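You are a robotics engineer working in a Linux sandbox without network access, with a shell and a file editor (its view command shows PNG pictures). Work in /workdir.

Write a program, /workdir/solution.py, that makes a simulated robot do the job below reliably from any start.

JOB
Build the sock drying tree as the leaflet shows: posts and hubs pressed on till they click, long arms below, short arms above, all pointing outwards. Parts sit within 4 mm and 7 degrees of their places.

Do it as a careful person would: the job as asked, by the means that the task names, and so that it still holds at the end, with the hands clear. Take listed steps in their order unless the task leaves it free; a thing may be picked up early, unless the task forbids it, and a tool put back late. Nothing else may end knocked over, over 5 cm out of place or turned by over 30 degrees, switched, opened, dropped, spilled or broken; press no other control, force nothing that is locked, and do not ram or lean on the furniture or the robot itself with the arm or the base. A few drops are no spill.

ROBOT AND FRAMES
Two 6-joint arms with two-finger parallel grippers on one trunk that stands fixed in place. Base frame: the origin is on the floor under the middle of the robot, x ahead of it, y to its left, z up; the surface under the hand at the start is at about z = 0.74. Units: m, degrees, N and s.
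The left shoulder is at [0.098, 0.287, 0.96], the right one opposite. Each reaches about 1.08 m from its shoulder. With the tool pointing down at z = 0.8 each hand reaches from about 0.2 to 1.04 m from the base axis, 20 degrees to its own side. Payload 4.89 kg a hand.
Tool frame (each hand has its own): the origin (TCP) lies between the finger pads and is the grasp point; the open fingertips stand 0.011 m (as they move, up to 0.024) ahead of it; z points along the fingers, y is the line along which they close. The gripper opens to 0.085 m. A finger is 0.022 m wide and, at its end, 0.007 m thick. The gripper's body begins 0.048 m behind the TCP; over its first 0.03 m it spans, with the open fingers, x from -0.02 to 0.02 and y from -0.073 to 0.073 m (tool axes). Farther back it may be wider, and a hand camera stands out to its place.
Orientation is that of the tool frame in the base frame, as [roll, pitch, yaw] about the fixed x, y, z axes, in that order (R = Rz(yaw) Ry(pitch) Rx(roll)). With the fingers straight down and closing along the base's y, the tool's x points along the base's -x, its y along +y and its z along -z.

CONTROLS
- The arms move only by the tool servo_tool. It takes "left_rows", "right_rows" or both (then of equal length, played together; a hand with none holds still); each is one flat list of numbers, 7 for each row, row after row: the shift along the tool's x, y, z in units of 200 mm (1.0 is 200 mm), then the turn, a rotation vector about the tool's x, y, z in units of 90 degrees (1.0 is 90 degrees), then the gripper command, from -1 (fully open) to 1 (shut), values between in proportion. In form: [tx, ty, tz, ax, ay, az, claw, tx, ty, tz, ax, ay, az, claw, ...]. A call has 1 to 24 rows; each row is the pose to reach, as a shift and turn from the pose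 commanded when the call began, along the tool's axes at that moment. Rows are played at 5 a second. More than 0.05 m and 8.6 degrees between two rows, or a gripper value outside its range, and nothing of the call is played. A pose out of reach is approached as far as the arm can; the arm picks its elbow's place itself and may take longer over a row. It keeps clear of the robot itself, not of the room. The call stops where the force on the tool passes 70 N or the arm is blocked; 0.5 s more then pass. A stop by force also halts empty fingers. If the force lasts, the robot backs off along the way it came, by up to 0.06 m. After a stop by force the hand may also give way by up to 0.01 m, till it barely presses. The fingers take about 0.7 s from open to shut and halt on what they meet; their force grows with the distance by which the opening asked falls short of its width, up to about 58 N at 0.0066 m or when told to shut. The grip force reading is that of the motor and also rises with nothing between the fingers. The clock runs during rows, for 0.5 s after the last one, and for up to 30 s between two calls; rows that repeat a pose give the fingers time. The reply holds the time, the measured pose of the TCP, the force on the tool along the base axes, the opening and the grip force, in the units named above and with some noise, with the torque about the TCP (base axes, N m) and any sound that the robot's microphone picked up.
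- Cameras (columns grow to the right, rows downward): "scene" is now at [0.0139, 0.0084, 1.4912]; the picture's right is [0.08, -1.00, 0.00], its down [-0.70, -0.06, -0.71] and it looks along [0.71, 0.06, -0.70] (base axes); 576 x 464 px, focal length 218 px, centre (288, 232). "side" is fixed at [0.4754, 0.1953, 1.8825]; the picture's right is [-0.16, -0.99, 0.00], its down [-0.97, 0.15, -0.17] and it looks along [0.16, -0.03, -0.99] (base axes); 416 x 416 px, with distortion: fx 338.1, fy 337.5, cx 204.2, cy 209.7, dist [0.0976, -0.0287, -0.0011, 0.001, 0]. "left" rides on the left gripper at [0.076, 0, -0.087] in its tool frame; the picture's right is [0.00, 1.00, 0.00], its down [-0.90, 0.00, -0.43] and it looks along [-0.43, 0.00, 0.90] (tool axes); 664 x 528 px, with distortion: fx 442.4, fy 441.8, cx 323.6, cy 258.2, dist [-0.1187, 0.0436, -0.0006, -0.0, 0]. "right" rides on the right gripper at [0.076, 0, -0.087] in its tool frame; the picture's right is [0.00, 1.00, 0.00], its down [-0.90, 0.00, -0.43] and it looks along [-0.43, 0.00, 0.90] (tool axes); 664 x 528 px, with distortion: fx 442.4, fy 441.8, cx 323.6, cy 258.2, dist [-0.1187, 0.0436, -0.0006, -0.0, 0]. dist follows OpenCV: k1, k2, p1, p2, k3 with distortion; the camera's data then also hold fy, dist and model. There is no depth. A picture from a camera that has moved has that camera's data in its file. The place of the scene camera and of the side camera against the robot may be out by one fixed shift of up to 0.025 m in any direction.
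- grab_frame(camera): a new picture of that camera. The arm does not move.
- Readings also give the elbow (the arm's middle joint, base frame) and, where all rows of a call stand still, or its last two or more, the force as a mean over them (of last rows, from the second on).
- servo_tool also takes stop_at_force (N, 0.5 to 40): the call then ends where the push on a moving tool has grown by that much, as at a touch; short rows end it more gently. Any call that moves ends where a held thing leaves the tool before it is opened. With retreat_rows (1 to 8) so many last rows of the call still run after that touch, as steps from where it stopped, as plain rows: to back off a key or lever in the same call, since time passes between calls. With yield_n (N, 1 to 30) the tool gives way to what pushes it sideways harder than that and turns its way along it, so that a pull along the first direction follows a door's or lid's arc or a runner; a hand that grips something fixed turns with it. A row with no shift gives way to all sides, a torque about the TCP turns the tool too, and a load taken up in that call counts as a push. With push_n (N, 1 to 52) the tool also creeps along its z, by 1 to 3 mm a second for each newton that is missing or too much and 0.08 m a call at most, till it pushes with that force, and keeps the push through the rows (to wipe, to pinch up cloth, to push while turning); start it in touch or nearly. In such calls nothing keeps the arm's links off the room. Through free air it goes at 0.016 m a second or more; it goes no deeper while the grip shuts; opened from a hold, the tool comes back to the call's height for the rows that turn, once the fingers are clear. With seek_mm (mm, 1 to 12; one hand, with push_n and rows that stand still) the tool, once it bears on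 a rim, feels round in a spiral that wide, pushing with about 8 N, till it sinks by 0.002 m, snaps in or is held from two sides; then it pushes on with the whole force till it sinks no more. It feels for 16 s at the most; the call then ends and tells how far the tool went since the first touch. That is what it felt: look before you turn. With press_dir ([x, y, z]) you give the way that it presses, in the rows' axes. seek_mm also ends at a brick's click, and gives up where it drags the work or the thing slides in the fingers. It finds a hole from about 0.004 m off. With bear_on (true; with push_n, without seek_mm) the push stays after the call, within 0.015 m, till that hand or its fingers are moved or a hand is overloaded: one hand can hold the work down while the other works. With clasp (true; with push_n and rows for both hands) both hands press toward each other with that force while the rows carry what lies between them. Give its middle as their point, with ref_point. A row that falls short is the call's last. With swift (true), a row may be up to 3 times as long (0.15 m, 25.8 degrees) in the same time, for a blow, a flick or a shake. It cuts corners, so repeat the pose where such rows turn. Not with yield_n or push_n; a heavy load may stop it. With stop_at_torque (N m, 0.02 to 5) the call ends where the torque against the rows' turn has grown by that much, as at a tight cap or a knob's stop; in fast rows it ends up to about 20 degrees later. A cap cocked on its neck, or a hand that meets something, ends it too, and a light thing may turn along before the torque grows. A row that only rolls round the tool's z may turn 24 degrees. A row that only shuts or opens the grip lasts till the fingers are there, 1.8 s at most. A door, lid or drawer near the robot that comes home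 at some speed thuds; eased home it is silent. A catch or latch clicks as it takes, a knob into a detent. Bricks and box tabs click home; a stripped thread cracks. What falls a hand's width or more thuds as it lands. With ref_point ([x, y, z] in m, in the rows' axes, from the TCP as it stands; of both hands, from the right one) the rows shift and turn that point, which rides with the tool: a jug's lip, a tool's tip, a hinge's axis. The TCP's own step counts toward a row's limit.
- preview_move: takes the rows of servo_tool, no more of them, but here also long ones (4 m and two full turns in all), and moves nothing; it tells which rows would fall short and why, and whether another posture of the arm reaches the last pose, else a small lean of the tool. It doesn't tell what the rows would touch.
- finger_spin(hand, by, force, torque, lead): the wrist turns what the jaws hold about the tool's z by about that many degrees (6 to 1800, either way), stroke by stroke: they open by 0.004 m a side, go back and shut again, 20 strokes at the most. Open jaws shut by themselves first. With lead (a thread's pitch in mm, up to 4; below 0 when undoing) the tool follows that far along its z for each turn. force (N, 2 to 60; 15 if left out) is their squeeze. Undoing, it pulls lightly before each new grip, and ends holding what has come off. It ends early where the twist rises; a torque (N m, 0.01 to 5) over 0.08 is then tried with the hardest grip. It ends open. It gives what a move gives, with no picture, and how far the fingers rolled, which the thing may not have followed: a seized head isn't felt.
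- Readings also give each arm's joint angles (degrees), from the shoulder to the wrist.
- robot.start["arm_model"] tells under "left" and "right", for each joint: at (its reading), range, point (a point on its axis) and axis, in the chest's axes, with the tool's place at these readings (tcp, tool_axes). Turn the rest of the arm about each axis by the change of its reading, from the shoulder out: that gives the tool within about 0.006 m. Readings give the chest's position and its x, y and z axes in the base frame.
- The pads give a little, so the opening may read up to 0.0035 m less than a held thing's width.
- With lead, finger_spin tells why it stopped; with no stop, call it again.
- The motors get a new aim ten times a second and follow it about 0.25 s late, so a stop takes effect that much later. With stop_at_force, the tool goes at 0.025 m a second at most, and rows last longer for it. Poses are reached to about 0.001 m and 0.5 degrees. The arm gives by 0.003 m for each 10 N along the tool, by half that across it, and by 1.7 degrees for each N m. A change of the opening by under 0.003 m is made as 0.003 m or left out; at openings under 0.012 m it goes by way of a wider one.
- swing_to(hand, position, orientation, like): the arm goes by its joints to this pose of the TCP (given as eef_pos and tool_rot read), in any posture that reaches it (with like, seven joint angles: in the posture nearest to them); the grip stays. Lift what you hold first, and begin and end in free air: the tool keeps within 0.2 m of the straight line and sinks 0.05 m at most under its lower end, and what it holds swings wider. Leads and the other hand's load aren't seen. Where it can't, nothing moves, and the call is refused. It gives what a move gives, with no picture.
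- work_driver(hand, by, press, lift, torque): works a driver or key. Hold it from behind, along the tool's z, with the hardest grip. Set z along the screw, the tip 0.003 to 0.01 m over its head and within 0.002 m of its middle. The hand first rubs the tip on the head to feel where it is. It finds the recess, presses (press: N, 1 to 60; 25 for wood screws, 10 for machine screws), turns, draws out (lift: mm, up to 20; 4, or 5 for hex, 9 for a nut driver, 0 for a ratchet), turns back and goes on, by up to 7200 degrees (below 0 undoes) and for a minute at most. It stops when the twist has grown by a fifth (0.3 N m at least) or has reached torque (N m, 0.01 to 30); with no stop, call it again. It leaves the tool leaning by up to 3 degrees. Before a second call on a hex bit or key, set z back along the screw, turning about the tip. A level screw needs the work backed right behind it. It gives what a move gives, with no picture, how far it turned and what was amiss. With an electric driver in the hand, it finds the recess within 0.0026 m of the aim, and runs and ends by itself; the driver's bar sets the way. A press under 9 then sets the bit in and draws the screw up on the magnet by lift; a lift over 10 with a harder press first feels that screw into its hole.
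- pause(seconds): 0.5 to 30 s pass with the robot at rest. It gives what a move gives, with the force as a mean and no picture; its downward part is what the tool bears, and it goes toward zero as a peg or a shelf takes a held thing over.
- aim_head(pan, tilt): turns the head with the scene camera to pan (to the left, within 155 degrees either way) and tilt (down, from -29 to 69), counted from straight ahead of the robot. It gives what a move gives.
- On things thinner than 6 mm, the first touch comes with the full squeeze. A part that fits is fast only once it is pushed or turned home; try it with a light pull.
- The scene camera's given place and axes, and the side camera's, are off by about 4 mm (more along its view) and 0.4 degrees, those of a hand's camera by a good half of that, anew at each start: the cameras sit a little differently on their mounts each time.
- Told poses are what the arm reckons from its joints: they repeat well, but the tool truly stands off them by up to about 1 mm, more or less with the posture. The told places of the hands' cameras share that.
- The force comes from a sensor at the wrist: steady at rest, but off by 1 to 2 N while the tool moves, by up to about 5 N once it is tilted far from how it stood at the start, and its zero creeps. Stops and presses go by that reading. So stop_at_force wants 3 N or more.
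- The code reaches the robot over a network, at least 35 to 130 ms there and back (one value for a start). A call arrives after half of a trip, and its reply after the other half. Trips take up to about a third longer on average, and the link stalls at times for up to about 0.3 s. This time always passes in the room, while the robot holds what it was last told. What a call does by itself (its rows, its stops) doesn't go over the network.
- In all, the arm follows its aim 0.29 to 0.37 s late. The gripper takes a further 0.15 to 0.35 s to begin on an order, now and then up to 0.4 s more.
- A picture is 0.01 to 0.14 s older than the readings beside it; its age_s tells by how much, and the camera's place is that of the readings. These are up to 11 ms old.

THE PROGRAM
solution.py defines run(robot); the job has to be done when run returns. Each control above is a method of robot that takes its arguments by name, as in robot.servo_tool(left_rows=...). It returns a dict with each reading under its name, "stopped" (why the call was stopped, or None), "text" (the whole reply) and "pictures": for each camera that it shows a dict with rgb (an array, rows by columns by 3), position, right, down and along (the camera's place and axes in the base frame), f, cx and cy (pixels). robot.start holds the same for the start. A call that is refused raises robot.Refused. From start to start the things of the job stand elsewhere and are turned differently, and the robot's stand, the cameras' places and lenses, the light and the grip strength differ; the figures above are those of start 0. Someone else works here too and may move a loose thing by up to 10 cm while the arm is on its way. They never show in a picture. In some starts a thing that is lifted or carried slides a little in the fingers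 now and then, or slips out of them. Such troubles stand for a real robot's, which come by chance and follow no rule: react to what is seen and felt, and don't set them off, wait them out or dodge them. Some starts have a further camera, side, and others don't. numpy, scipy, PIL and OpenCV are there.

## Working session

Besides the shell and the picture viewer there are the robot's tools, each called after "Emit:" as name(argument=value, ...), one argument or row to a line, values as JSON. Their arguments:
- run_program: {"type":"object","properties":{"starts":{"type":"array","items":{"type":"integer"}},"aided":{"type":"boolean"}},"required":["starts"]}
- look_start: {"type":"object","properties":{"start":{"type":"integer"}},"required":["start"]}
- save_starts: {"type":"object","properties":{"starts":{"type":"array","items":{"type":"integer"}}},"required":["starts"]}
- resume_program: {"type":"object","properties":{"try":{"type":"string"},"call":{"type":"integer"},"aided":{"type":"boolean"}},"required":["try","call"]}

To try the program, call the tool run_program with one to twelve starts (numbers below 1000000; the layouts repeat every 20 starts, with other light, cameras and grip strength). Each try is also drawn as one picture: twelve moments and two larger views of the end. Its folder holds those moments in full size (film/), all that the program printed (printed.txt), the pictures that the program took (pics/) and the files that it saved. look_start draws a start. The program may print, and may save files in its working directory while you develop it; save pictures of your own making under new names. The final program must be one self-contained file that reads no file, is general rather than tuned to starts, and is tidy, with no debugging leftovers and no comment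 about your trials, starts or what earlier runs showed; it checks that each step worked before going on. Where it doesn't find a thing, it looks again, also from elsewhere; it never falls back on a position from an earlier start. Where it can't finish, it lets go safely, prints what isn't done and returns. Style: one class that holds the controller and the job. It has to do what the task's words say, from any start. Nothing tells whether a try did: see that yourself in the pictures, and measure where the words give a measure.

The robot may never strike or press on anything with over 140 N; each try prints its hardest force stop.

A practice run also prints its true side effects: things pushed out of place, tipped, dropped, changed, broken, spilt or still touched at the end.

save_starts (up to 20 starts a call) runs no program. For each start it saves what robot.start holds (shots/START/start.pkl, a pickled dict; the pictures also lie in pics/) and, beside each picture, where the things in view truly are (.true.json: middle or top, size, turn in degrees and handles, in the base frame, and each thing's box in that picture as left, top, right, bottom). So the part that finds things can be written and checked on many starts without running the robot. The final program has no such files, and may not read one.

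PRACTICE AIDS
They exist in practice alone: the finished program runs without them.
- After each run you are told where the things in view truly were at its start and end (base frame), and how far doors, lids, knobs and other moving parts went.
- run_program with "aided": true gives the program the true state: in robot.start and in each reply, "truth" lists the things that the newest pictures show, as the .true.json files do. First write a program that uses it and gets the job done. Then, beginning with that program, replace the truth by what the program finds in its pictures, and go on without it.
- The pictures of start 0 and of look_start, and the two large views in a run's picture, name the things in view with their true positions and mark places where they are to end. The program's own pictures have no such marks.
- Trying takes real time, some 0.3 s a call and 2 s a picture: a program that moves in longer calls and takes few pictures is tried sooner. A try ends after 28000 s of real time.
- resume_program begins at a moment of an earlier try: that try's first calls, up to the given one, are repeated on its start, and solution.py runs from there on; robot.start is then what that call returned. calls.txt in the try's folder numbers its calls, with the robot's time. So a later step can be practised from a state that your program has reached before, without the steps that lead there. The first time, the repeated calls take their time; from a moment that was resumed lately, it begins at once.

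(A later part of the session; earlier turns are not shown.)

```bash
cd /workdir/dev; ls; ls src; cat src/p1*; cat src/p4*
```

```text
base.py
build.sh
c1.py
common.py
draw.py
drop.py
dry.py
dryall.sh
e1.py
e2.py
e3.py
e4.py
e5.py
e6.py
ed.py
failed.txt
final_v1.py
k1.py
lay.py
layouts.txt
m1.py
m2.py
m3.py
m4.py
maps
meas.py
mid
mids.py
paint.pkl
replay.py
rl.py
snap.py
sol_015.py
src
src_bak1
src_bak2
src_bak3
src_bak4
src_bak5
src_bak6
src_bak7
src_bak8
states
sum.sh
t1.py
t10.py
t11.py
t12.py
t13.py
t14.py
t15.py
t16.py
t17.py
t18.py
t19.py
t2.py
t20.py
t21.py
t22.py
t23.py
t24.py
t24.sh
t25.py
t26.py
t27.py
t28.py
t3.py
t30.py
t31.py
t32.py
t33.py
t34.py
t35.py
t36.py
t37.py
t38.py
t39.py
t4.py
t40.py
t41.py
t42.py
t43.py
t44.py
t45.py
t46.py
t47.py
t48.py
t49.py
t5.py
t50.py
t51.py
t52.py
t53.py
t54.py
t55.py
t56.py
t57.py
t58.py
t6.py
t7.py
t8.py
t9.py
vt.py
wrap.py
wrap_patch.py
x_dev.py
x_inject.py
x_prec.py
x_survey.py
zoom.py
p1_shapes.py
p2_vision.py
p3_space.py
p4_job.py
p5_robot.py
p6_plan.py
p7_steps.py
p8_job.py
"""Builds the sock drying tree of the leaflet with a two-armed robot.

Order of work: foot, thick post, middle hub, four long arms, thin post, knob hub, four short arms.
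Every part has a shape made of convex solids.  The hand cameras find the parts by fitting these
shapes to their pictures, and the same shapes keep the hands' routes clear.  Poses are 4 x 4
matrices in the base frame, lengths are metres and angles degrees unless a name says otherwise.
"""
from contextlib import suppress
from functools import lru_cache
from itertools import product
from types import SimpleNamespace as Record

import cv2
import numpy as np
from scipy import ndimage
from scipy.optimize import linear_sum_assignment
from scipy.spatial import ConvexHull
from scipy.spatial.distance import cdist
from scipy.spatial.transform import Rotation

MM = 0.001
TABLE = 0.74
HANDS = ("left", "right")
FULL_OPENING = 0.085


# ---------------------------------------------------------------------------------------------
# Poses
# ---------------------------------------------------------------------------------------------

def frame(x=0.0, y=0.0, z=0.0, roll=0.0, pitch=0.0, yaw=0.0):
    pose = np.eye(4)
    pose[:3, :3] = Rotation.from_euler("xyz", [roll, pitch, yaw], degrees=True).as_matrix()
    pose[:3, 3] = x, y, z
    return pose


def twist(values):
    """The pose given by a shift and a rotation vector in radians."""
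    pose = np.eye(4)
    pose[:3, :3] = cv2.Rodrigues(np.array(values[3:], float))[0]
    pose[:3, 3] = values[:3]
    return pose


def untwist(pose):
    return np.append(pose[:3, 3], Rotation.from_matrix(pose[:3, :3]).as_rotvec())


def inverse(pose):
    return np.linalg.inv(pose)


def apply(pose, points):
    return np.asarray(points) @ pose[:3, :3].T + pose[:3, 3]


def shifted(pose, x=0.0, y=0.0, z=0.0):
    """The pose moved along the base axes."""
    result = pose.copy()
    result[:3, 3] += x, y, z
    return result


def unit(vectors):
    return vectors / np.maximum(np.linalg.norm(vectors, axis=-1, keepdims=True), 1e-12)


def yaw_of(pose):
    return np.degrees(np.arctan2(pose[1, 0], pose[0, 0]))


def distance(a, b):
    return np.linalg.norm(a[:3, 3] - b[:3, 3])


def angle(a, b):
    cosine = (np.trace(a[:3, :3].T @ b[:3, :3]) - 1) / 2
    return np.degrees(np.arccos(np.clip(cosine, -1, 1)))


UP = np.array([0.0, 0.0, 1.0])
DOWN = frame(pitch=180)
PADS = frame(z=0.007)          # the middle of the fingers' hold on a part, in the tool frame


def swung(grip, pitch):
    """A held part's pose in the tool frame after it has turned that far between the pads."""
    return PADS @ frame(pitch=pitch) @ inverse(PADS) @ grip


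# ---------------------------------------------------------------------------------------------
# Shapes (drawn in millimetres)
# ---------------------------------------------------------------------------------------------

def edge_samples(start, end, normal_a, normal_b, spacing=2 * MM):
    """Points along an edge: place, direction and the normals of the faces that meet there."""
    count = max(1, round(np.linalg.norm(end - start) / spacing))
    places = start + np.outer((np.arange(count) + 0.5) / count, end - start)
    return np.stack(np.broadcast_arrays(places, unit(end - start), normal_a, normal_b), axis=1)


def solid(paint, corners, rounding=0.0, rims=(), roof=None):
    """A convex body with rounded edges.

    rims are lines on its top that have shade to their left.  A round body has a roof, the last
    stretch of its profile, given as a line's equation in radius and height above the middle.
    """
    corners = np.array(corners, float) * MM
    middle, half = (corners.max(0) + corners.min(0)) / 2, np.ptp(corners, axis=0) / 2
    core = middle + (corners - middle) * (1 - rounding * MM / half)
    hull = ConvexHull(core)
    normals = hull.equations[:, :3]
    edges = [edge_samples(*core[np.delete(hull.simplices[i], k)], normals[i], normals[j])
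             for i, neighbours in enumerate(hull.neighbors) for k, j in enumerate(neighbours)
             if j > i and normals[i] @ normals[j] < 0.99999]
    lines = [np.column_stack([np.array(rim) * MM, [corners[:, 2].max()] * 2]) for rim in rims]
    rims = [edge_samples(start, end, UP, np.cross(UP, unit(end - start)), MM) for start, end in lines]
    planes = np.unique(hull.equations.round(7), axis=0) - [0, 0, 0, rounding * MM]
    return Record(paint=paint, pose=np.eye(4), corners=corners, middle=middle, half=half,
                  is_round=roof is not None, roof=roof or (0, 0, -1), rounding=rounding * MM, planes=planes,
                  edges=np.concatenate(edges), rims=np.concatenate([np.zeros((0, 4, 3)), *rims]))


def hole(half, x=0.0, y=0.0, yaw=0.0):
    """The rims of a square hole."""
    return [apply(frame(x, y, yaw=yaw + side), [[half, 1 - half, 0], [half, half - 1, 0]])[:, :2]
            for side in range(0, 360, 90)]


def box(paint, xs, ys, zs, rounding=0.0, rims=()):
    return solid(paint, list(product(xs, ys, zs)), rounding, rims)


def square(paint, profile):
    """A body of square section; the profile lists (half width, height)."""
    return solid(paint, [(x, y, z) for size, z in profile for x in (-size, size) for y in (-size, size)])


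def turned(paint, profile, rounding=0.0, rims=(), sides=32):
    """A round body; the profile lists (radius, height)."""
    angles = np.arange(sides) * 2 * np.pi / sides
    spread = 1 + (np.pi / sides) ** 2 / 3
    corners = [(r * spread * np.cos(a), r * spread * np.sin(a), z) for r, z in profile for a in angles]
    before, top = (np.array(profile[-2:]) - [0, (profile[0][1] + profile[-1][1]) / 2]) * MM
    normal = unit((top - before)[::-1] * [1, -1])
    return solid(paint, corners, rounding, rims, roof=(*normal, -normal @ top))


def placed(shape, pose):
    return [Record(**{**vars(body), "pose": pose @ body.pose}) for body in shape]


def arm_shape(paint, length, clips):
    """Bar, peg and slotted clips.  The origin is at the peg's tip and x points outwards."""
    return ([box(paint, (-4.5, length), (-6, 6), (21, 34), 1.0, [((-3.8, -4.5), (-3.8, 4.5))]),
             square(paint, [(3.5, 0), (4.5, 2), (4.5, 21)])]
            + [box(paint, (x - 6, x + 6), (-10, 10), (0, 21), 0.2) for x in length - 12 - 45 * np.arange(clips)])


def post_shape(band, half):
    return [square("wood", [(half, 30), (half, 96), (half - 1.5, 100)]),
            square(band, [(half - 1.5, 0), (half, 4), (half, 30)])]


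HOLE_RADIUS = 21.5
HUB_BODY = box("white", (-29.5, 29.5), (-29.5, 29.5), (0, 26), 2.0,
               [rim for x, y in ((1, 0), (0, 1), (-1, 0), (0, -1))
                for rim in hole(4.75, x * HOLE_RADIUS, y * HOLE_RADIUS)])
SHAPES = {
    "foot": [turned("white", [(86, 0), (86, 12), (16, 22)], sides=48),
             turned("teal", [(16.2, 22), (16.2, 42)], 0.5, hole(9.8))],
    "thick post": post_shape("teal", 9.5),
    "middle hub": [HUB_BODY, turned("orange", [(13.5, 26), (13.5, 46)], 0.5, hole(7.8, yaw=45))],
    "long arm": arm_shape("teal", 170, 3),
    "thin post": post_shape("orange", 7.5),
    "knob hub": [HUB_BODY, turned("black", [(9, 32), (12.2, 42), (12.2, 49), (11, 51.3), (9, 52)]),
                 turned("black", [(12, 26), (9, 32)])],
    "short arm": arm_shape("orange", 120, 2),
    "holder": [box("wood", (-60, 60), (-25, 25), (0, 24), 1.5)],
}
IN_HOLDER = {"thick post": frame(-32 * MM), "thin post": frame(32 * MM)}


def corners_of(shape):
    return np.concatenate([apply(body.pose, body.corners) for body in shape])


def middle_of(shape, pose):
    corners = corners_of(shape)
    return apply(pose, (corners.min(axis=0) + corners.max(axis=0)) / 2)


def resting(shape, roll, pitch=0):
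    """The pose in which the shape, turned like that, touches a level top with its middle over the origin."""
    corners = apply(frame(roll=roll, pitch=pitch), corners_of(shape))
    low, high = corners.min(axis=0), corners.max(axis=0)
    return frame(*-(low + high)[:2] / 2, -low[2], roll=roll, pitch=pitch)


def gripper_shape(opening):
    """The fingers and the palm as the hand's camera sees them, in the tool frame."""
    gap, tip = opening / 2 / MM, fingertip(opening) / MM
    links = [(7, [(gap + 5, tip - 7), (gap + 13, tip - 7), (gap + 24, tip - 46), (gap + 5, tip - 46)]),
             (15, [(gap + 20, tip - 48), (gap + 33, tip - 45), (74, -68), (70, -85), (45, -85)]),
             (19, [(gap + 1, tip - 44), (gap + 12, tip - 40), (gap + 24, tip - 46), (30, -85), (6, -85)])]
    shape = [box("black", (-14, 14), (-42, 42), (-90, -50))]
    for side in (-1, 1):
        shape.append(box("black", (-11.5, 11.5), (side * gap, side * (gap + 8)), (tip - 39, tip - 1)))
        shape += [solid("black", [(x, side * y, z) for x in (-half, half) for y, z in outline])
                  for half, outline in links]
    return shape


def fingertip(opening):
    """How far the fingertips stand ahead of the TCP; they swing on links 57 mm long."""
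    return np.sqrt(0.057 ** 2 - (opening / 2 - 0.006) ** 2) - 0.033



# ---------------------------------------------------------------------------------------------
# The tree, and the ways to hold its parts
# ---------------------------------------------------------------------------------------------

QUARTERS = [frame(yaw=yaw) for yaw in range(0, 360, 90)]

# The leaflet's steps: how many of each kind, the first seat in the foot's frame, and how deep it goes in.
STEPS = {
    "thick post": Record(count=1, seat=frame(z=0.022), depth=0.020),
    "middle hub": Record(count=1, seat=frame(z=0.104), depth=0.018),
    "long arm": Record(count=4, seat=frame(HOLE_RADIUS * MM, 0, 0.109), depth=0.021),
    "thin post": Record(count=1, seat=frame(z=0.130, yaw=45), depth=0.020),
    "knob hub": Record(count=1, seat=frame(z=0.212, yaw=45), depth=0.018),
    "short arm": Record(count=4, seat=frame(yaw=45) @ frame(HOLE_RADIUS * MM, 0, 0.217), depth=0.021),
}
STOREYS = (list(STEPS)[:3], list(STEPS)[3:])


def names_of(kind):
    count = STEPS[kind].count if kind in STEPS else 1
    return [kind] if count == 1 else [f"{kind} {number + 1}" for number in range(count)]


def kind_of(name):
    return name.rstrip(" 1234")


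def other_than(hand):
    return HANDS[1 - HANDS.index(hand)]


def trunk_of(tree):
    return {name: place for name, place in tree.items() if "arm" not in name}


def joined(members):
    return [body for name, place in members.items() for body in placed(SHAPES[kind_of(name)], place)]


@lru_cache(maxsize=None)
def rests(kind):
    """The poses in which a thing may rest on a level top, the upright one first."""
    shape = SHAPES[kind]
    centre = np.average([body.middle for body in shape], axis=0, weights=[body.half.prod() for body in shape])[1:]
    outline = corners_of(shape)[:, 1:]
    outline = outline[ConvexHull(outline).vertices]
    sides = [end - start for start, end in zip(outline, np.roll(outline, -1, axis=0))
             if MM < (centre - start) @ unit(end - start) < np.linalg.norm(end - start) - MM]
    rolls = sorted((-np.degrees(np.arctan2(z, y)) for y, z in sides), key=abs)
    return [resting(shape, roll) for roll in (rolls if kind in STEPS else rolls[:1])]


def landings(kind):
    """The poses in which a thing may be let go, each with the rest that it then takes, the upright ones first."""
    upright, *lying = rests(kind)
    tipped = [(resting(SHAPES[kind], roll), upright) for roll in (TIPPED, -TIPPED) if "arm" in kind]
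    return [(upright, upright), *tipped, *zip(lying, lying)]


def postures(kind, stance):
    """The poses of a thing that is "upright", "lying" or "propped" on a level top, turned every way."""
    if stance == "propped":
        pitches = (-45, 45) if kind.endswith(("arm", "post")) else ()
        return [frame(yaw=yaw) @ resting(SHAPES[kind], roll, pitch)
                for roll, pitch, yaw in product(range(0, 360, 90), pitches, range(0, 360, 10))]
    size = np.ptp(corners_of(SHAPES[kind]), axis=0)
    is_square = abs(size[0] - size[1]) < MM
    return [frame(yaw=yaw) @ rest for rest in rests(kind)[:1 if stance == "upright" else None]
            if not (is_square and rest[2, 1] < -0.1)
            for yaw in range(0, 90 if is_square and abs(rest[2, 2]) > 0.99 else 360, 6 if size.max() > 0.09 else 10)]


def settled(kind, pose, leeway=0.006):
    """The resting pose on the table that is within the leeway of this pose, or None."""
    for rest in rests(kind):
        result = frame(z=TABLE, yaw=yaw_of(pose)) @ rest
        shift = middle_of(SHAPES[kind], pose) - middle_of(SHAPES[kind], result)
        if angle(result, pose) < 7 and abs(shift[2]) < leeway:
            return shifted(result, *shift[:2])
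    return None


def grasps(opening, width, *ways):
    """The ways to hold one kind of part: tool poses in its frame, and costs that are nil if they suit building."""
    tools, costs = zip(*ways)
    return Record(opening=opening, width=width, tools=np.array(tools), costs=np.array(costs))


def all_round(height, middle, reach, leans):
    """From straight above at that height, and leaning about the middle."""
    return ([(turn @ frame(z=height) @ DOWN, 0) for turn in QUARTERS]
            + [(turn @ frame(z=middle, pitch=lean) @ frame(z=reach) @ DOWN, 0.6 if lean == -25 else 1)
               for turn, lean in product(QUARTERS, leans)])


def by_bar(*places):
    """Closing across the bar at these places along it."""
    return [(frame(x, 0, 0.035, pitch=lean) @ frame(yaw=yaw) @ DOWN,
             0.3 * (x != places[0]) + 0.02 * abs(lean) + yaw / 1e4)
            for x, yaw, lean in product(places, (0, 180), (0, -25, 25))]


def by_clip(*places):
    """Closing along the bar, so that the hand can roll an arm that has fallen over."""
    fingertips = ((55, 5.4, 5.2), (90, -6, 8.5), (135, 0.7, 13.4), (180, 0, 18))   # lean, y and z in mm
    return [(frame(x, side * y * MM, z * MM, roll=-side * lean) @ frame(z=fingertip(0.012), yaw=yaw) @ DOWN, 1 + 4 * x)
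            for x, (lean, y, z), side, yaw in product(places, fingertips, (1, -1), (90, 270))]


def suits(tools):
    """Which of the tool poses point down steeply enough and close nearly level."""
    return (tools[..., 2, 2] < -0.38) & (np.abs(tools[..., 2, 1]) < 0.5)


def fits_rest(ways, rest):
    """Which of the ways to hold a part leave the hand clear of the top that it rests on."""
    balls = carried(hand_balls(ways.opening), rest @ ways.tools)
    return suits(rest @ ways.tools) & ((balls[..., 2] - balls[..., 3]).min(axis=1) > 0.001)


POST_GRASPS = all_round(0.087, 0.065, 0.024, (-25, -45, 45, -65, 65, -90, 90))
HUB_GRASPS = all_round(0.028, 0.013, 0.018, (-25, -45, 45, -90, 90, -135, 135, 180))
GRASPS = {
    "foot": grasps(0.06, 0.026, *all_round(0.050, 0.030, 0.022, (-25,))),
    "thick post": grasps(0.045, 0.019, *POST_GRASPS),
    "thin post": grasps(0.042, 0.015, *POST_GRASPS),
    "middle hub": grasps(FULL_OPENING, 0.059, *HUB_GRASPS),
    "knob hub": grasps(FULL_OPENING, 0.059, *HUB_GRASPS),
    "long arm": grasps(0.034, 0.012, *by_bar(0.032, 0.0905), *by_clip(0.068, 0.113)),
    "short arm": grasps(0.034, 0.012, *by_bar(0.032, 0.0855), *by_clip(0.063, 0.108)),
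}
# Tool poses about a point that is to be pinched just inside the pads' lower corner; x leads towards the hand.
PINCHES = [frame(z=0.002, pitch=lean) @ frame(7 * MM * -(lean > 0), 0, 0.02, yaw=roll) @ DOWN
           for lean, roll in (*product((0, 25, 45, 62), (0, 180)), (0, 90), (0, 270))]
DRAGS = (0.14, 0.06)           # how far a part that cannot be picked up is drawn
HOVER, CLOSE = 0.075, 0.04     # how far short of a grasp the hand looks at the part
FAR_BLUR = 0.004               # how far a height may be misjudged from well above the tree
LIFT = 0.06                    # how far a part is raised straight up
MOVING_COST = 1.0              # the price of carrying a part to another spot, in the units of the grasps' costs
REPEAT_COST = 4.0              # the price of each further try with the same hand and grasp
OVERHANG_COST = 20.0           # the price of having something above a part
FALL_COST = 20.0               # the price of building the tree at the table's very edge
# The room that a route should leave, best first: to joint limits, to things, to the table and for a swing.
MARGINS = ((0, 0.02, 0.06, 0.005), (0, 0.012, 0.05, 0.005), (0, 0.02, 0.06, -1), (0, 0.008, 0.04, -1))
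NO_WAY = 100.0
MOST_PICKS, MOST_SETBACKS, MOST_IN_A_ROW, MOST_KNOCKS = 12, 40, 5, 1
TIPPED = 15                    # an arm that is let go with this roll rocks upright
FALLEN = ("lying", "propped")
SEARCH_ORDER = ("foot", "holder", "middle hub", "knob hub", "long arm", "short arm", "thick post", "thin post")
PROBES = ((0, 0), (1.6, 0), (-1.6, 0), (0, 1.6), (0, -1.6), (3.2, 0), (-3.2, 0))   # mm off a seat, in tool axes
SURVEYS = (((0.58, 0.14, 15), (0.58, 0.14, -14), (0.58, 0.44, -14), (0.58, 0.44, 15)),   # x, y, lean of the hand
           ((0.68, 0.02, 20), (0.5, 0.02, -16), (0.5, 0.34, -16), (0.68, 0.3, 20), (0.68, 0.56, 5)))


def seats(kind):
    return np.array([turn @ STEPS[kind].seat for turn in QUARTERS])


def tree_with(kinds):
    """The members of a tree that has all the parts of these kinds."""
    return {"foot": np.eye(4), **{name: seat for kind in kinds for name, seat in zip(names_of(kind), seats(kind))}}


def is_home(seen, place, blur=0.0):
    """Whether a part that was seen in that pose, give or take the blur, sits in its place; it cannot sit too deep."""
    x, y, z = (seen - place)[:3, 3]
    return np.hypot(x, y) < 0.004 + blur / 2 and -0.006 - blur < z < 0.003 + blur and angle(seen, place) < 5


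def steps_before(kind):
    return list(STEPS)[:list(STEPS).index(kind)]
```

```bash
cd /workdir/dev; cat src/p7*; cat src/p6*
```

```text
    # ----- Handling -----

    def is_holding(self, hand):
        return abs(self.widths[hand] - GRASPS[kind_of(self.loads[hand].name)].width) < 0.004

    def pick(self, hand, name, grasp):
        """Looks at the part twice on the way to it, takes it, lifts it and sees how it hangs."""
        kind, planned = kind_of(name), self.poses[name]
        ways = GRASPS[kind]
        hold = ways.tools[grasp]
        self.picks[name][HANDS.index(hand), grasp] += 1
        if self.picks[name].sum() > MOST_PICKS:
            raise RuntimeError(f"the {kind} has been tried too often")
        self.openings[hand] = min(self.openings[hand], ways.opening)
        for backs in ((HOVER, CLOSE, 0.03, 2 * HOVER), (CLOSE, 0.03)):
            self.travel(hand, *(self.poses[name] @ hold @ frame(z=-back) for back in backs))
            if self.openings[hand] < ways.opening:
                self.set_fingers(hand, ways.opening)
            self.locate([self.look(hand)], name)
            if distance(self.poses[name], planned) > 0.02 or angle(self.poses[name], planned) > 10:
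                raise RuntimeError(f"the {kind} has been moved")
        target = self.poses[name] @ hold
        self.rack.pop(name, None)
        self.move(hand, target @ frame(z=-0.03))
        if self.feel(hand, target, 7):
            self.doubt(name, f"the fingers met something on the way to the {kind}")
        self.set_fingers(hand, 0)
        if abs(self.widths[hand] - ways.width) > 0.004:
            self.doubt(name, f"the fingers did not close on the {kind}")
        offset = untwist(inverse(self.tools[hand]) @ target) * [1, 0, 1, 0, 1, 0]
        self.loads[hand] = Record(name=name, grip=twist(offset) @ inverse(hold))
        del self.poses[name]
        self.move(hand, shifted(self.aims[hand], z=LIFT))
        if not self.is_holding(hand):
            raise RuntimeError(f"the {kind} has slipped in the fingers")
        self.weigh_up(hand, self.look(hand))

    def release(self, hand, pose):
        """Opens the fingers and draws them clear, leaving the load at that pose."""
        name = self.loads.pop(hand).name
        self.poses[name] = pose
        self.set_fingers(hand, GRASPS[kind_of(name)].opening)
        self.move(hand, self.aims[hand] @ frame(z=-CLOSE))

    def put_down(self, hand, spot, outcome):
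        """Lowers the load to the spot till it touches, lets go, and sees that it has come to rest as the outcome."""
        load = self.loads[hand]

        def aim(height):
            return shifted(spot @ inverse(load.grip), z=height)

        self.travel(hand, aim(LIFT))
        self.weigh_up(hand, self.look(hand))
        self.move(hand, aim(LIFT - 0.005))
        if not self.feel(hand, aim(0.005), 7):
            self.feel(hand, aim(-0.012), 4, 0.001)
        elif self.is_holding(hand):
            self.weigh_up(hand, self.look(hand))
        self.release(hand, outcome)
        self.locate([self.look(hand)], load.name)

    def lose(self, hand):
        """Notes the hand's load as astray since it was last held."""
        load = self.loads.pop(hand)
        self.poses[load.name] = self.tools[hand] @ load.grip
        self.astray.append(load.name)

    def let_go(self, hand):
        """Lowers the load, however it hangs, and lets go at the touch."""
        self.feel(hand, shifted(self.aims[hand], z=TABLE + 0.01 - self.aims[hand][2, 3]), 4, 0.01)
        self.lose(hand)
        self.set_fingers(hand, min(self.widths[hand] + 0.022, FULL_OPENING))
        self.move(hand, self.aims[hand] @ frame(z=-CLOSE))

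    def lay_down(self, hand):
        """Lets go of the load where the table is the most free."""
        tool, points = self.aims[hand], map_points()[::3, ::3].reshape(-1, 3)
        free = np.minimum(map_value(self.table_edge, points), gaps(as_balls(points + 0.012 * UP), self.bodies(), 0.15))
        shifts = (points - tool[:3, 3])[np.argsort(0.1 * np.linalg.norm(points - tool[:3, 3], axis=1) - free)]
        self.travel(hand, *(shifted(tool, x, y, z + 0.24) for x, y, z in shifts[:150]))
        self.let_go(hand)

    def drag_out(self, name):
        """Pinches a part that cannot be picked up, draws it over the table and looks where it has got to."""
        ways = self.pinches(name) if name not in self.rack else []
        ways = ways[3 * self.drags:][:12] + ways[:3]
        way = next((way for way in ways if self.route(way.hand, way.tool @ frame(z=-HOVER))), None)
        if way is None:
            self.doubt(next(iter(self.group(name))), f"no hand can get at the {kind_of(name)}")
        self.drags += 1
        self.travel(way.hand, way.tool @ frame(z=-HOVER))
        self.set_fingers(way.hand, way.opening)
        self.feel(way.hand, way.tool, 4)
        self.set_fingers(way.hand, 0)
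        if self.widths[way.hand] < 0.005:
            self.doubt(name, f"the fingers did not close on the {kind_of(name)}")
        self.loads[way.hand] = Record(name=name, grip=inverse(self.tools[way.hand]) @ self.poses.pop(name))
        self.feel(way.hand, way.end, 6, 0.007)
        self.let_go(way.hand)
        self.search()

    def shift_aside(self, name):
        """Carries the part to a better spot, or else a loose part that is near enough to be in the way."""
        balls = carried(part_balls(kind_of(name)), self.poses[name][None])
        gap_to = {other: gaps(balls, placed(SHAPES[kind_of(other)], self.poses[other]), 0.06).min()
                  for other in self.poses if other != name and other not in self.tree and other not in self.rack}
        for part in [name] + sorted((other for other in gap_to if gap_to[other] < 0.06), key=gap_to.get):
            way = self.choose_spot(part, 0.03 if part == name else 0.06)
            if way:
                self.pick(way.hand, part, way.grasp)
                return self.put_down(way.hand, way.spot, way.outcome)
        self.drag_out(name)

    def line_up(self, hand, seat):
        """Brings the load to just above its seat, by pictures that show both; gives the tool's pose at home."""
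        load = self.loads[hand]
        step = STEPS[kind_of(load.name)]

        def aim(height):
            return shifted(self.poses["foot"] @ seat @ inverse(load.grip), z=step.depth + height)

        self.travel(hand, aim(0.018) @ frame(x=-0.04 if step.count == 1 else -0.022), aim(0.018))
        views = []
        for _ in range(5):
            view = self.look(hand)
            if not self.weigh_up(hand, view):
                raise RuntimeError(f"the {kind_of(load.name)} is not seen between the fingers")
            views = views[:1] + [self.past_load(hand, view)]
            self.locate(views, "foot", list(trunk_of(self.tree))[-2:])
            if len(views) > 1 and distance(self.tools[hand], aim(0.007)) < 0.002:
                return aim(-step.depth)
            if distance(self.poses["foot"], self.site) > 0.02:
                raise RuntimeError("the tree has been moved")
            if self.feel(hand, aim(0.007), 6):
                raise RuntimeError(f"the {kind_of(load.name)} met something above its seat")
        raise RuntimeError(f"the {kind_of(load.name)} does not settle over its seat")

    def push(self, hand, force):
        down = [float(value) for value in -self.tools[hand][2, :3]]
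        self.play(hand, [self.aims[hand]] * 7, push_n=force, press_dir=down)

    def left_over(self, hand, home):
        return self.tools[hand][2, 3] - home[2, 3]

    def enter(self, hand, home, depth):
        """Lowers the load into its seat, feeling about for it if need be; gives the tool's pose at home."""
        rim = depth - 0.0035
        for x, y in PROBES:
            aim = home @ frame(x * MM, y * MM)
            self.move(hand, shifted(aim, z=max(depth, rim) + 0.004))
            self.feel(hand, shifted(aim, z=-0.002), 4, 0.002)
            rim = max(rim, self.left_over(hand, home))
            self.push(hand, 8)
            if not self.is_holding(hand):
                break
            if self.left_over(hand, home) < rim - 0.005:
                return aim
            self.move(hand, shifted(aim, z=max(depth, rim) + 0.007))
        raise RuntimeError(f"the {kind_of(self.loads[hand].name)} did not enter its seat")

    def press_on(self, hand, home, clicks):
        """Presses harder and harder till a click is heard; without one, a light pull tells whether the load is fast."""
        for force in (20, 35, 50, 52):
            if self.clicks == clicks:
                self.push(hand, force)
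        if self.clicks > clicks:
            return True
        self.move(hand, self.tools[hand])
        return self.feel(hand, shifted(self.aims[hand], z=0.008), 4, 0.0005)

    def ease_in(self, hand, home, mouth):
        """Rocks an arm whose peg jams about the hole's mouth, till it slides down."""
        for tilt in (-2, -2, -2, 8):
            if self.left_over(hand, home) > 0.0025:
                self.move(hand, shifted(mouth @ frame(pitch=tilt) @ inverse(mouth) @ self.tools[hand], z=0.002))
                self.push(hand, 8)
        if self.left_over(hand, home) > 0.009:
            raise RuntimeError(f"the {kind_of(self.loads[hand].name)} jams in its seat")

    def insert(self, hand, seat):
        """Puts the load into its seat and lets go.  It counts as built in if it is fast, or felt and seen to sit."""
        name = self.loads[hand].name
        step = STEPS[kind_of(name)]
        home, clicks = self.line_up(hand, seat), self.clicks
        home, place = self.enter(hand, home, step.depth), self.poses["foot"] @ seat
        if step.count > 1:
            self.ease_in(hand, home, place @ frame(z=step.depth))
        elif self.press_on(hand, home, clicks):
            self.tree[name] = seat
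            return self.release(hand, place)
        left_over = self.left_over(hand, home)
        self.release(hand, shifted(place, z=max(left_over - 0.001, 0)))
        self.locate([self.look(hand)], name)
        if step.count == 1 or left_over > 0.0035 or not is_home(self.poses[name], place):
            raise RuntimeError(f"the {kind_of(name)} is not home in its seat")
        self.tree[name], self.poses[name] = seat, place

    # ----- Setbacks -----

    def lift_clear(self, hand):
        """Feels its way up with a load that may have swung, and away from the tree if it catches there."""
        load = self.loads[hand]
        outwards = 0.05 * unit((self.tools[hand] - self.site)[:3, 3] * [1, 1, 0])
        if self.tools[hand][2, 3] < TABLE + 0.33 and self.feel(hand, shifted(self.aims[hand], z=CLOSE), 4, 0.002):
            self.feel(hand, shifted(self.aims[hand], *outwards), 4, 0.002)
            self.feel(hand, shifted(self.aims[hand], z=CLOSE), 4, 0.002)
        if not self.weigh_up(hand, self.look(hand)):
            x, _, z = middle_of(SHAPES[kind_of(load.name)], inverse(PADS) @ load.grip)
            load.grip = swung(load.grip, -np.degrees(np.arctan2(x, z)) * (abs(x) > LEAST_LEVER))

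    def withdraw(self, hand):
        """Notes a load that is gone as astray, and draws the hand clear of whatever it is near."""
        if hand in self.loads:
            self.set_fingers(hand, 0)
            if self.widths[hand] > 0.003:
                return self.lift_clear(hand)
            self.lose(hand)
        if self.openings[hand] == 0:
            self.set_fingers(hand, min(self.widths[hand] + 0.022, FULL_OPENING))
        room = self.room(hand, self.tools[hand][None], self.widths[hand], self.bodies())[0]
        if room[1] < 0.015 or room[2] < 0.04:
            self.feel(hand, self.aims[hand] @ frame(z=-CLOSE), 7)

    def regain(self, is_urgent):
        """Gets back to a state with the hands empty and every thing's place known."""
        for hand in HANDS:
            self.withdraw(hand)
        self.search()
        for hand, load in list(self.loads.items()):
            way = None if is_urgent else self.choose_spot(load.name)
            if way:
                self.put_down(hand, way.spot, way.outcome)
            else:
                self.lay_down(hand)
                self.search()

    # ----- Planning -----

    def handling(self, ways, poses, bodies, rise, to_build):
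        """The cost, by pose of the part, hand and grasp, of getting at it there and of raising it that far."""
        tools = np.asarray(poses)[:, None] @ ways.tools
        chosen = suits(tools) & ((ways.costs == 0) | (not to_build))
        costs = np.full((len(HANDS), *chosen.shape), NO_WAY)
        tools = tools[chosen]
        tools = np.concatenate([tools, frame(z=rise) @ tools, tools @ frame(z=-0.03), tools @ frame(z=-0.11)])
        for number, hand in enumerate(HANDS if chosen.any() else ()):
            room = self.room(hand, tools, ways.opening, bodies).reshape(4, -1, 3) * [1, 1, 3]
            room[-1, :, 0] += 0.03     # that far back the arm may come in from the side
            room = room.min(axis=(0, 2))
            cost = ways.costs[np.nonzero(chosen)[1]] + 2 * ramp(-room, -0.015, 0) ** 2
            costs[number][chosen] = np.where(room > 0.002, cost, NO_WAY)
        return costs.swapaxes(0, 1)

    def fetching(self, kind, pose, bodies, to_build=False, ways=None):
        """The cost, by hand and grasp, of picking a part up from that pose or of putting it down there."""
        costs = self.handling(ways or GRASPS[kind], [pose], bodies, LIFT, to_build)[0]
        column = carried(part_balls(kind), np.array([shifted(pose, z=z) for z in np.arange(LIFT, 0.25, 0.03)]))
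        return costs + OVERHANG_COST * (gaps(column, bodies).min() < 0.012)

    def reluctance(self, name):
        """The extra cost, by hand and grasp, of the ways that have been tried on the part more than once."""
        return REPEAT_COST * np.maximum(self.picks[name] - 1, 0)

    def seating(self, kind, site, loose):
        """The cost, by free seat, hand and grasp, of building a part of that kind into a tree at the site."""
        bodies = loose + placed(joined(tree_with(steps_before(kind))), site)
        return self.handling(GRASPS[kind], site @ self.free_seats(kind), bodies, STEPS[kind].depth + 0.055, True)

    def outlook(self, kind, site, *left_out):
        """The loose bodies, and those of the tree, when parts of that kind are built in at the site."""
        kinds = steps_before(kind) + [kind] * (STEPS[kind].count > 1)
        gone = [name for name in self.poses if kind_of(name) in ("foot", *steps_before(kind))]
        return self.bodies(*gone, *self.tree, *left_out), placed(joined(tree_with(kinds)), site)

    def free_seats(self, kind):
        taken = self.tree.values()
        return np.array([seat for seat in seats(kind) if not any(np.allclose(seat, other) for other in taken)])

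    def assignment(self, kind, site):
        """Pairs the loose parts of a kind with free seats; gives the steps, the cheapest first.

        A step without a hand is one whose part has to be moved to another spot beforehand.
        """
        names, free = [name for name in names_of(kind) if name not in self.tree], self.free_seats(kind)
        loose, _ = self.outlook(kind, site, *names_of(kind))
        at_seats = self.seating(kind, site, loose)
        if STEPS[kind].count > 1 and gaps(carried(part_balls(kind), site @ seats(kind)), loose).min() < 0.015:
            at_seats += NO_WAY
        steps = []
        for name in names:
            loose, tree = self.outlook(kind, site, name)
            bodies = loose + tree if self.is_on_table(name) else self.bodies(name)
            costs = self.fetching(kind, self.poses[name], bodies, True) + self.reluctance(name) + at_seats
            if name not in self.rack and self.is_underfoot(name, site):
                costs += NO_WAY
            for seat, cost, at_seat in zip(free, costs, at_seats):
                hand, grasp = np.unravel_index(cost.argmin(), cost.shape)
                by_detour = at_seat.min() + MOVING_COST * (1 + 4 * (name in self.rack))
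                is_direct = cost.min() < OVERHANG_COST
                steps.append(Record(name=name, seat=seat, grasp=grasp, hand=HANDS[hand] if is_direct else None,
                                    cost=cost.min() if is_direct else by_detour))
        table = np.array([step.cost for step in steps]).reshape(len(names), len(free))
        return sorted((steps[row * len(free) + column] for row, column in zip(*linear_sum_assignment(table))),
                      key=lambda step: step.cost)

    def is_on_table(self, name):
        return apply(self.poses[name], corners_of(SHAPES[kind_of(name)]))[:, 2].min() < TABLE + 0.015

    def is_underfoot(self, name, site):
        """Whether the part is in the way of a foot that has yet to be moved to the site."""
        balls = carried(part_balls(kind_of(name)), self.poses[name][None])
        return distance(site, self.poses["foot"]) > 0.005 and gaps(balls, placed(SHAPES["foot"], site)).min() < 0.012

    def leaving(self, name, bodies):
        """Where the part is, the ways to hold it, and by hand and way the cost of taking it from there."""
        ways = GRASPS[kind_of(name)]
        for hand, load in self.loads.items():
            if load.name == name:
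                return Record(pose=self.tools[hand] @ load.grip,
                              ways=grasps(ways.opening, ways.width, (inverse(load.grip), 0)),
                              costs=np.array([[NO_WAY * (other != hand)] for other in HANDS]))
        costs = self.fetching(kind_of(name), self.poses[name], bodies) + self.reluctance(name)
        return Record(pose=self.poses[name], ways=ways, costs=costs)

    def transfer(self, name, start, spots, bodies):
        """The cheapest way to carry a part from its start to one of the spots, among these bodies."""
        costs = np.array([self.fetching(kind_of(name), spot, bodies, ways=start.ways) for spot in spots]) + start.costs
        spot, hand, grasp = np.unravel_index(costs.argmin(), costs.shape)
        return Record(cost=costs.min(), spot=spots[spot], hand=HANDS[hand], grasp=grasp)

    def foot_transfer(self, site, bodies):
        return self.transfer("foot", self.leaving("foot", bodies), site @ np.array(QUARTERS), bodies)

    def choose_site(self):
        """Where the foot should stand, so that the tree is built well inside the table with few and roomy moves."""
        foot = self.poses["foot"]
        loose = [name for name in self.poses if name not in self.rack and name not in self.tree]

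        def outlay(site):
            moving = 0 if site is foot else MOVING_COST + distance(site, foot)
            return moving + FALL_COST * self.fall_risk(apply(site, [[0, 0, TALLEST]]))[0]

        sites = [(outlay(foot), foot)] if settled("foot", foot) is not None else []
        for x, y in product(np.arange(0.44, 0.8, 0.025), np.arange(-0.25, 0.26, 0.025)):
            site = frame(x, y, TABLE)
            if map_value(self.table_edge, [[x, y]])[0] > 0.11 and not self.is_underfoot("holder", site):
                least = outlay(site) + MOVING_COST * sum(self.is_underfoot(name, site) for name in loose)
                sites += [(least, site @ frame(yaw=yaw)) for yaw in range(0, 90, 15)]
        best_cost, best_site = NO_WAY, None
        for least, site in sorted(sites, key=lambda item: item[0]):
            if least > best_cost - 0.5:
                break
            cost = outlay(site)
            for kind in reversed(STEPS):
                if cost < best_cost:
                    cost += sum(step.cost for step in self.assignment(kind, site))
            if cost < best_cost and site is not foot:
                staying = self.bodies("foot", *(name for name in loose if self.is_underfoot(name, site)))
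                cost += self.foot_transfer(site, staying).cost
            if cost < best_cost:
                best_cost, best_site = cost, site
        if best_site is None:
            raise RuntimeError("there is no place where the hands could build the tree")
        return best_site

    def prospects(self, name):
        """A function that tells what it will cost to build the part in from an upright pose."""
        kind = kind_of(name)
        if kind == "foot":
            return lambda pose: 0
        loose, tree = self.outlook(kind, self.site, name)
        at_seats = self.seating(kind, self.site, loose)
        at_seats = at_seats[at_seats.min(axis=(1, 2)) < NO_WAY] + self.reluctance(name)

        def cost(pose):
            by_seat = (self.fetching(kind, pose, loose + tree, True) + at_seats).min(axis=(1, 2))
            if by_seat.min(initial=NO_WAY) >= OVERHANG_COST:
                return NO_WAY
            return np.minimum(by_seat - at_seats.min(axis=(1, 2)), 2).mean()
        return cost

    def choose_spot(self, name, margin=0.03):
        """A way to carry the part to a free spot, as upright as can be, from which it can go on, or None."""
        kind, bodies = kind_of(name), self.bodies(name)
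        shape, start = SHAPES[kind], self.leaving(name, bodies)
        keep_off = bodies + placed(SHAPES["foot"][:kind != "foot"], self.site)
        places = [frame(x, y, TABLE, yaw=yaw) for x, y, yaw
                  in product(np.arange(0.42, 0.9, 0.04), np.arange(-0.52, 0.53, 0.04), range(0, 360, 45))]
        efforts = [distance(place, frame(*middle_of(shape, start.pose)))
                   + angle(place, frame(yaw=yaw_of(start.pose))) / 900 for place in places]
        upright, onward = self.prospects(name), np.zeros(len(GRASPS[kind].costs), bool)
        for rank, (rest, outcome) in enumerate(landings(kind)):
            best = Record(cost=NO_WAY)
            for number in np.argsort(efforts) if (start.costs[:, fits_rest(start.ways, rest)] < NO_WAY).any() else ():
                place, balls = places[number], carried(part_balls(kind), places[number] @ rest[None])
                if efforts[number] > best.cost - 0.1 - (rank > 0):
                    break
                if map_value(self.table_edge, balls).min() < 0.04 or gaps(balls, keep_off, margin).min() < margin:
                    continue
                later = (upright(place @ outcome) if outcome is rests(kind)[0]
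                         else self.fetching(kind, place @ outcome, bodies)[:, onward].min(initial=NO_WAY))
                if later < NO_WAY:
                    way = self.transfer(name, start, [place @ rest], bodies)
                    way.cost, way.outcome = way.cost + efforts[number] + later, place @ outcome
                    best = min(best, way, key=lambda way: way.cost)
            if best.cost < NO_WAY:
                return best
            onward |= fits_rest(GRASPS[kind], rest)
        return None

    def pinches(self, name):
        """Ways to pinch a part anyhow and to draw it over the table to a freer place, the best first."""
        kind, pose, bodies = kind_of(name), self.poses[name], self.bodies(name)
        main, balls = SHAPES[kind][0], carried(part_balls(kind), pose[None])[0]
        opening = min(GRASPS[kind].width + 0.03, FULL_OPENING)
        reach = (main.half - 0.008) * (main.half > 0.03)
        points = np.unique(apply(pose, main.middle + np.outer(np.linspace(-1, 1, 7), reach)), axis=0)
        ways = []
        for heading, length in product((frame(yaw=yaw) for yaw in range(0, 360, 15)), DRAGS):
            path = np.array([frame(*share * length * heading[:2, 0], 0.004) for share in (0.1, 0.25, 0.5, 0.75, 1)])
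            column = carried(balls, np.array([frame(z=height) @ path[-1] for height in (0, 0.1, 0.2)]))
            if gaps(carried(balls, path), bodies).min() < -0.003 or map_value(self.table_edge, column).min() < 0.02:
                continue
            freedom = gaps(column, bodies, 0.08).min()
            for hand in HANDS:
                tools = np.array([frame(*point) @ heading @ pinch for point, pinch in product(points, PINCHES)])
                stages = [(tools @ frame(z=-back), opening, self.bodies()) for back in (0, 0.015, 0.03, 0.07, 0.11)]
                stages += [(step @ tools, GRASPS[kind].width, bodies) for step in path]
                room = np.min([self.room(hand, *stage) + [0, 0, 0.01] for stage in stages], axis=(0, 2))
                ways += [Record(hand=hand, tool=tool, opening=opening, end=path[-1] @ tool,
                                merit=freedom + length / 4 + 10 * min(gap, 0.006))
                         for tool, gap in zip(tools, room) if gap > 0.0005]
        return sorted(ways, key=lambda way: -way.merit)
```

```bash
cd /workdir; ls; ls tries | tail -30; grep -n -i -B6 -A2 "did not close" tries/026_start157/printed.txt | cut -c1-220 | head -90
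```

```text
__pycache__
dev
pics
runs
shots
solution.py
start0
viewls: cannot access 'tries': No such file or directory
grep: tries/026_start157/printed.txt: No such file or directory
```

```bash
cd /workdir; ls runs | tail -30; grep -n -i -B7 -A1 "did not close" runs/026_start157/printed.txt | cut -c1-220 | head -90
```

```text
024_start130
024_start132
024_start133
024_start135
024_start136
024_start138
025_start141
025_start143
025_start144
025_start145
025_start146
025_start147
025_start150
025_start151
025_start154
025_start157
025_start159
025_start170
026_start157
026_start160
026_start162
026_start165
026_start166
026_start167
026_start168
026_start169
026_start172
026_start173
026_start175
026_start178
```

```bash
cd /workdir; ls runs/026_start157; wc runs/026_start157/printed.txt; head -50 runs/026_start157/printed.txt | cut -c1-200; cat dev/sum.sh; cat dev/wrap.py | head -80
```

```text
calls.txt
dev.txt
film
film.png
log.pkl
pics
printed.txt
solution.py
state_109.pkl
state_230.pkl
state_246.pkl
state_259.pkl
state_273.pkl
state_286.pkl
state_459.pkl
state_479.pkl
 2 12 64 runs/026_start157/printed.txt
The sock drying tree is built.
real 1287 sim 1179.6 setbacks 8 
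#!/bin/bash
cd /workdir
for d in runs/$1_*; do echo -n "$d: "; grep -h "TROUBLE\|DRAG\|INJECT\|Error" $d/dev.txt | grep -v "^    " | cut -c1-110 | uniq | head -${2:-14} | awk '{ printf "%s |", $0 }' | sed 's/long arm/L/g; s/short arm/S/g; s/TROUBLE/T/g; s/ the / /g; s/is not where it was/NW/g; s/stopped in row [0-9]* ([a-z]* hand)://g; s/; commanded[^|]*//g'; echo; done


# ======== DEV WRAPPER ========
import pickle as _pk, time as _time, traceback as _tb
def _log(*a):
    with open('dev.txt','a') as f: f.write(' '.join(map(str,a))+'\n')
class _Proxy:
    def __init__(s, robot):
        s._r = robot; s.start = robot.start; s.Refused = robot.Refused; s.n = 0; s.log = []; s.t = 0; s.truth=robot.start.get('truth')
        s._keep('start', {}, robot.start)
    def _keep(s, name, kw, r):
        q = dict(r)
        if q.get('pictures'):
            q['pictures'] = {k: {**p, 'rgb': cv2.imencode('.png', p['rgb'])[1]} for k, p in q['pictures'].items()}
        with open('log.pkl', 'ab') as f: _pk.dump((s.n, name, kw, q), f)
    def __getattr__(s, name):
        def call(**kw):
            s.n += 1
            r = getattr(s._r, name)(**kw)
            s._keep(name, kw, r); s.t = r.get('time', s.t)
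            if r.get('truth'): s.truth=r['truth']
            if r.get('stopped') or r.get('heard'):
                _log(f'  [{s.n} t={s.t}] stopped={(r.get("stopped") or "")[:110]} heard={r.get("heard")}')
            return r
        return call
def _ps(p): return np.r_[p[:3,3]*1000,Rotation.from_matrix(p[:3,:3]).as_euler('xyz',degrees=True)].round(1).tolist()
```

```bash
cd /workdir; grep -n -B7 -A1 "did not close" runs/026_start157/dev.txt | cut -c1-220 | head -70
```

```text
93-  [215] sight foot [716.3, -0.4, 740.0, 0.0, 0.0, 45.6] sc 0.93 f 0.90 v 0.97
94-  [217 t=469.2] stopped=stopped in row 15 (left hand): the force on the tool changed by as much as was asked; the commanded pose now l heard=None
95-  [218] push 8 long arm 1 0.8 -> 0.6
96-  [222] sight long arm 1 [701.5, 14.3, 849.4, -0.1, 1.4, 135.7] sc 0.93 f 0.94 v 0.82
97-[222 t=476.1] pick left long arm 2 0
98-  [225] sight long arm 2 [528.7, 234.1, 740.0, 0.0, 0.0, 13.6] sc 0.96 f 0.99 v 1.00
99-  [227] sight long arm 2 [529.1, 234.5, 740.0, 0.0, 0.0, 13.6] sc 0.96 f 1.00 v 0.93
100:TROUBLE 230 the fingers did not close on the long arm.
101-  [236] identify long arm 2 [526.1, 147.1, 740.0, 0.0, 0.0, 16.2] sc 0 f 0
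102-spot long arm 2 ('left', np.int64(11), [561.5, 181.5, 740.0, 0.0, 0.0, 45.0], np.float64(1.74))
103-[236 t=501.7] pick left long arm 2 11
104-  [241] sight long arm 2 [526.3, 147.3, 740.0, 0.0, 0.0, 16.2] sc 0.96 f 0.97 v 1.00
105-  [243] sight long arm 2 [526.1, 147.5, 740.0, 0.0, 0.0, 16.2] sc 0.96 f 0.95 v 1.00
106:TROUBLE 246 the fingers did not close on the long arm.
107-  [252] identify long arm 2 [525.7, 147.7, 740.0, 0.0, 0.0, 16.2] sc 0 f 0
108-spot long arm 2 ('left', np.int64(11), [561.5, 181.5, 740.0, 0.0, 0.0, 45.0], np.float64(1.74))
109-[252 t=541.6] pick left long arm 2 11
110-  [254] sight long arm 2 [526.1, 147.7, 740.0, 0.0, 0.0, 16.1] sc 0.96 f 0.96 v 1.00
111-  [256] sight long arm 2 [526.2, 147.7, 740.0, 0.0, 0.0, 16.1] sc 0.96 f 0.95 v 1.00
112:TROUBLE 259 the fingers did not close on the long arm.
113-  [265] identify long arm 2 [525.4, 148.5, 740.0, 0.0, 0.0, 16.0] sc 0 f 0
114-spot long arm 2 ('left', np.int64(8), [537.2, 240.0, 740.0, 0.0, 0.0, 0.0], np.float64(1.89))
115-[265 t=569.1] pick left long arm 2 8
116-  [268] sight long arm 2 [525.8, 148.1, 740.0, 0.0, 0.0, 16.0] sc 0.96 f 0.86 v 1.00
117-  [270] sight long arm 2 [525.6, 148.2, 740.0, 0.0, 0.0, 15.9] sc 0.95 f 0.91 v 1.00
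118:TROUBLE 273 the fingers did not close on the long arm.
119-  [279] identify long arm 2 [525.8, 147.7, 740.0, 0.0, 0.0, 16.1] sc 0 f 0
120-spot long arm 2 ('left', np.int64(8), [537.2, 240.0, 740.0, 0.0, 0.0, 0.0], np.float64(1.94))
121-[279 t=598.9] pick left long arm 2 8
122-  [281] sight long arm 2 [525.8, 147.8, 740.0, 0.0, 0.0, 16.1] sc 0.95 f 0.93 v 1.00
123-  [283] sight long arm 2 [525.9, 147.7, 740.0, 0.0, 0.0, 16.1] sc 0.95 f 0.90 v 1.00
124:TROUBLE 286 the fingers did not close on the long arm.
125-  [292] identify long arm 2 [525.7, 147.2, 740.0, 0.0, 0.0, 16.2] sc 0 f 0
```

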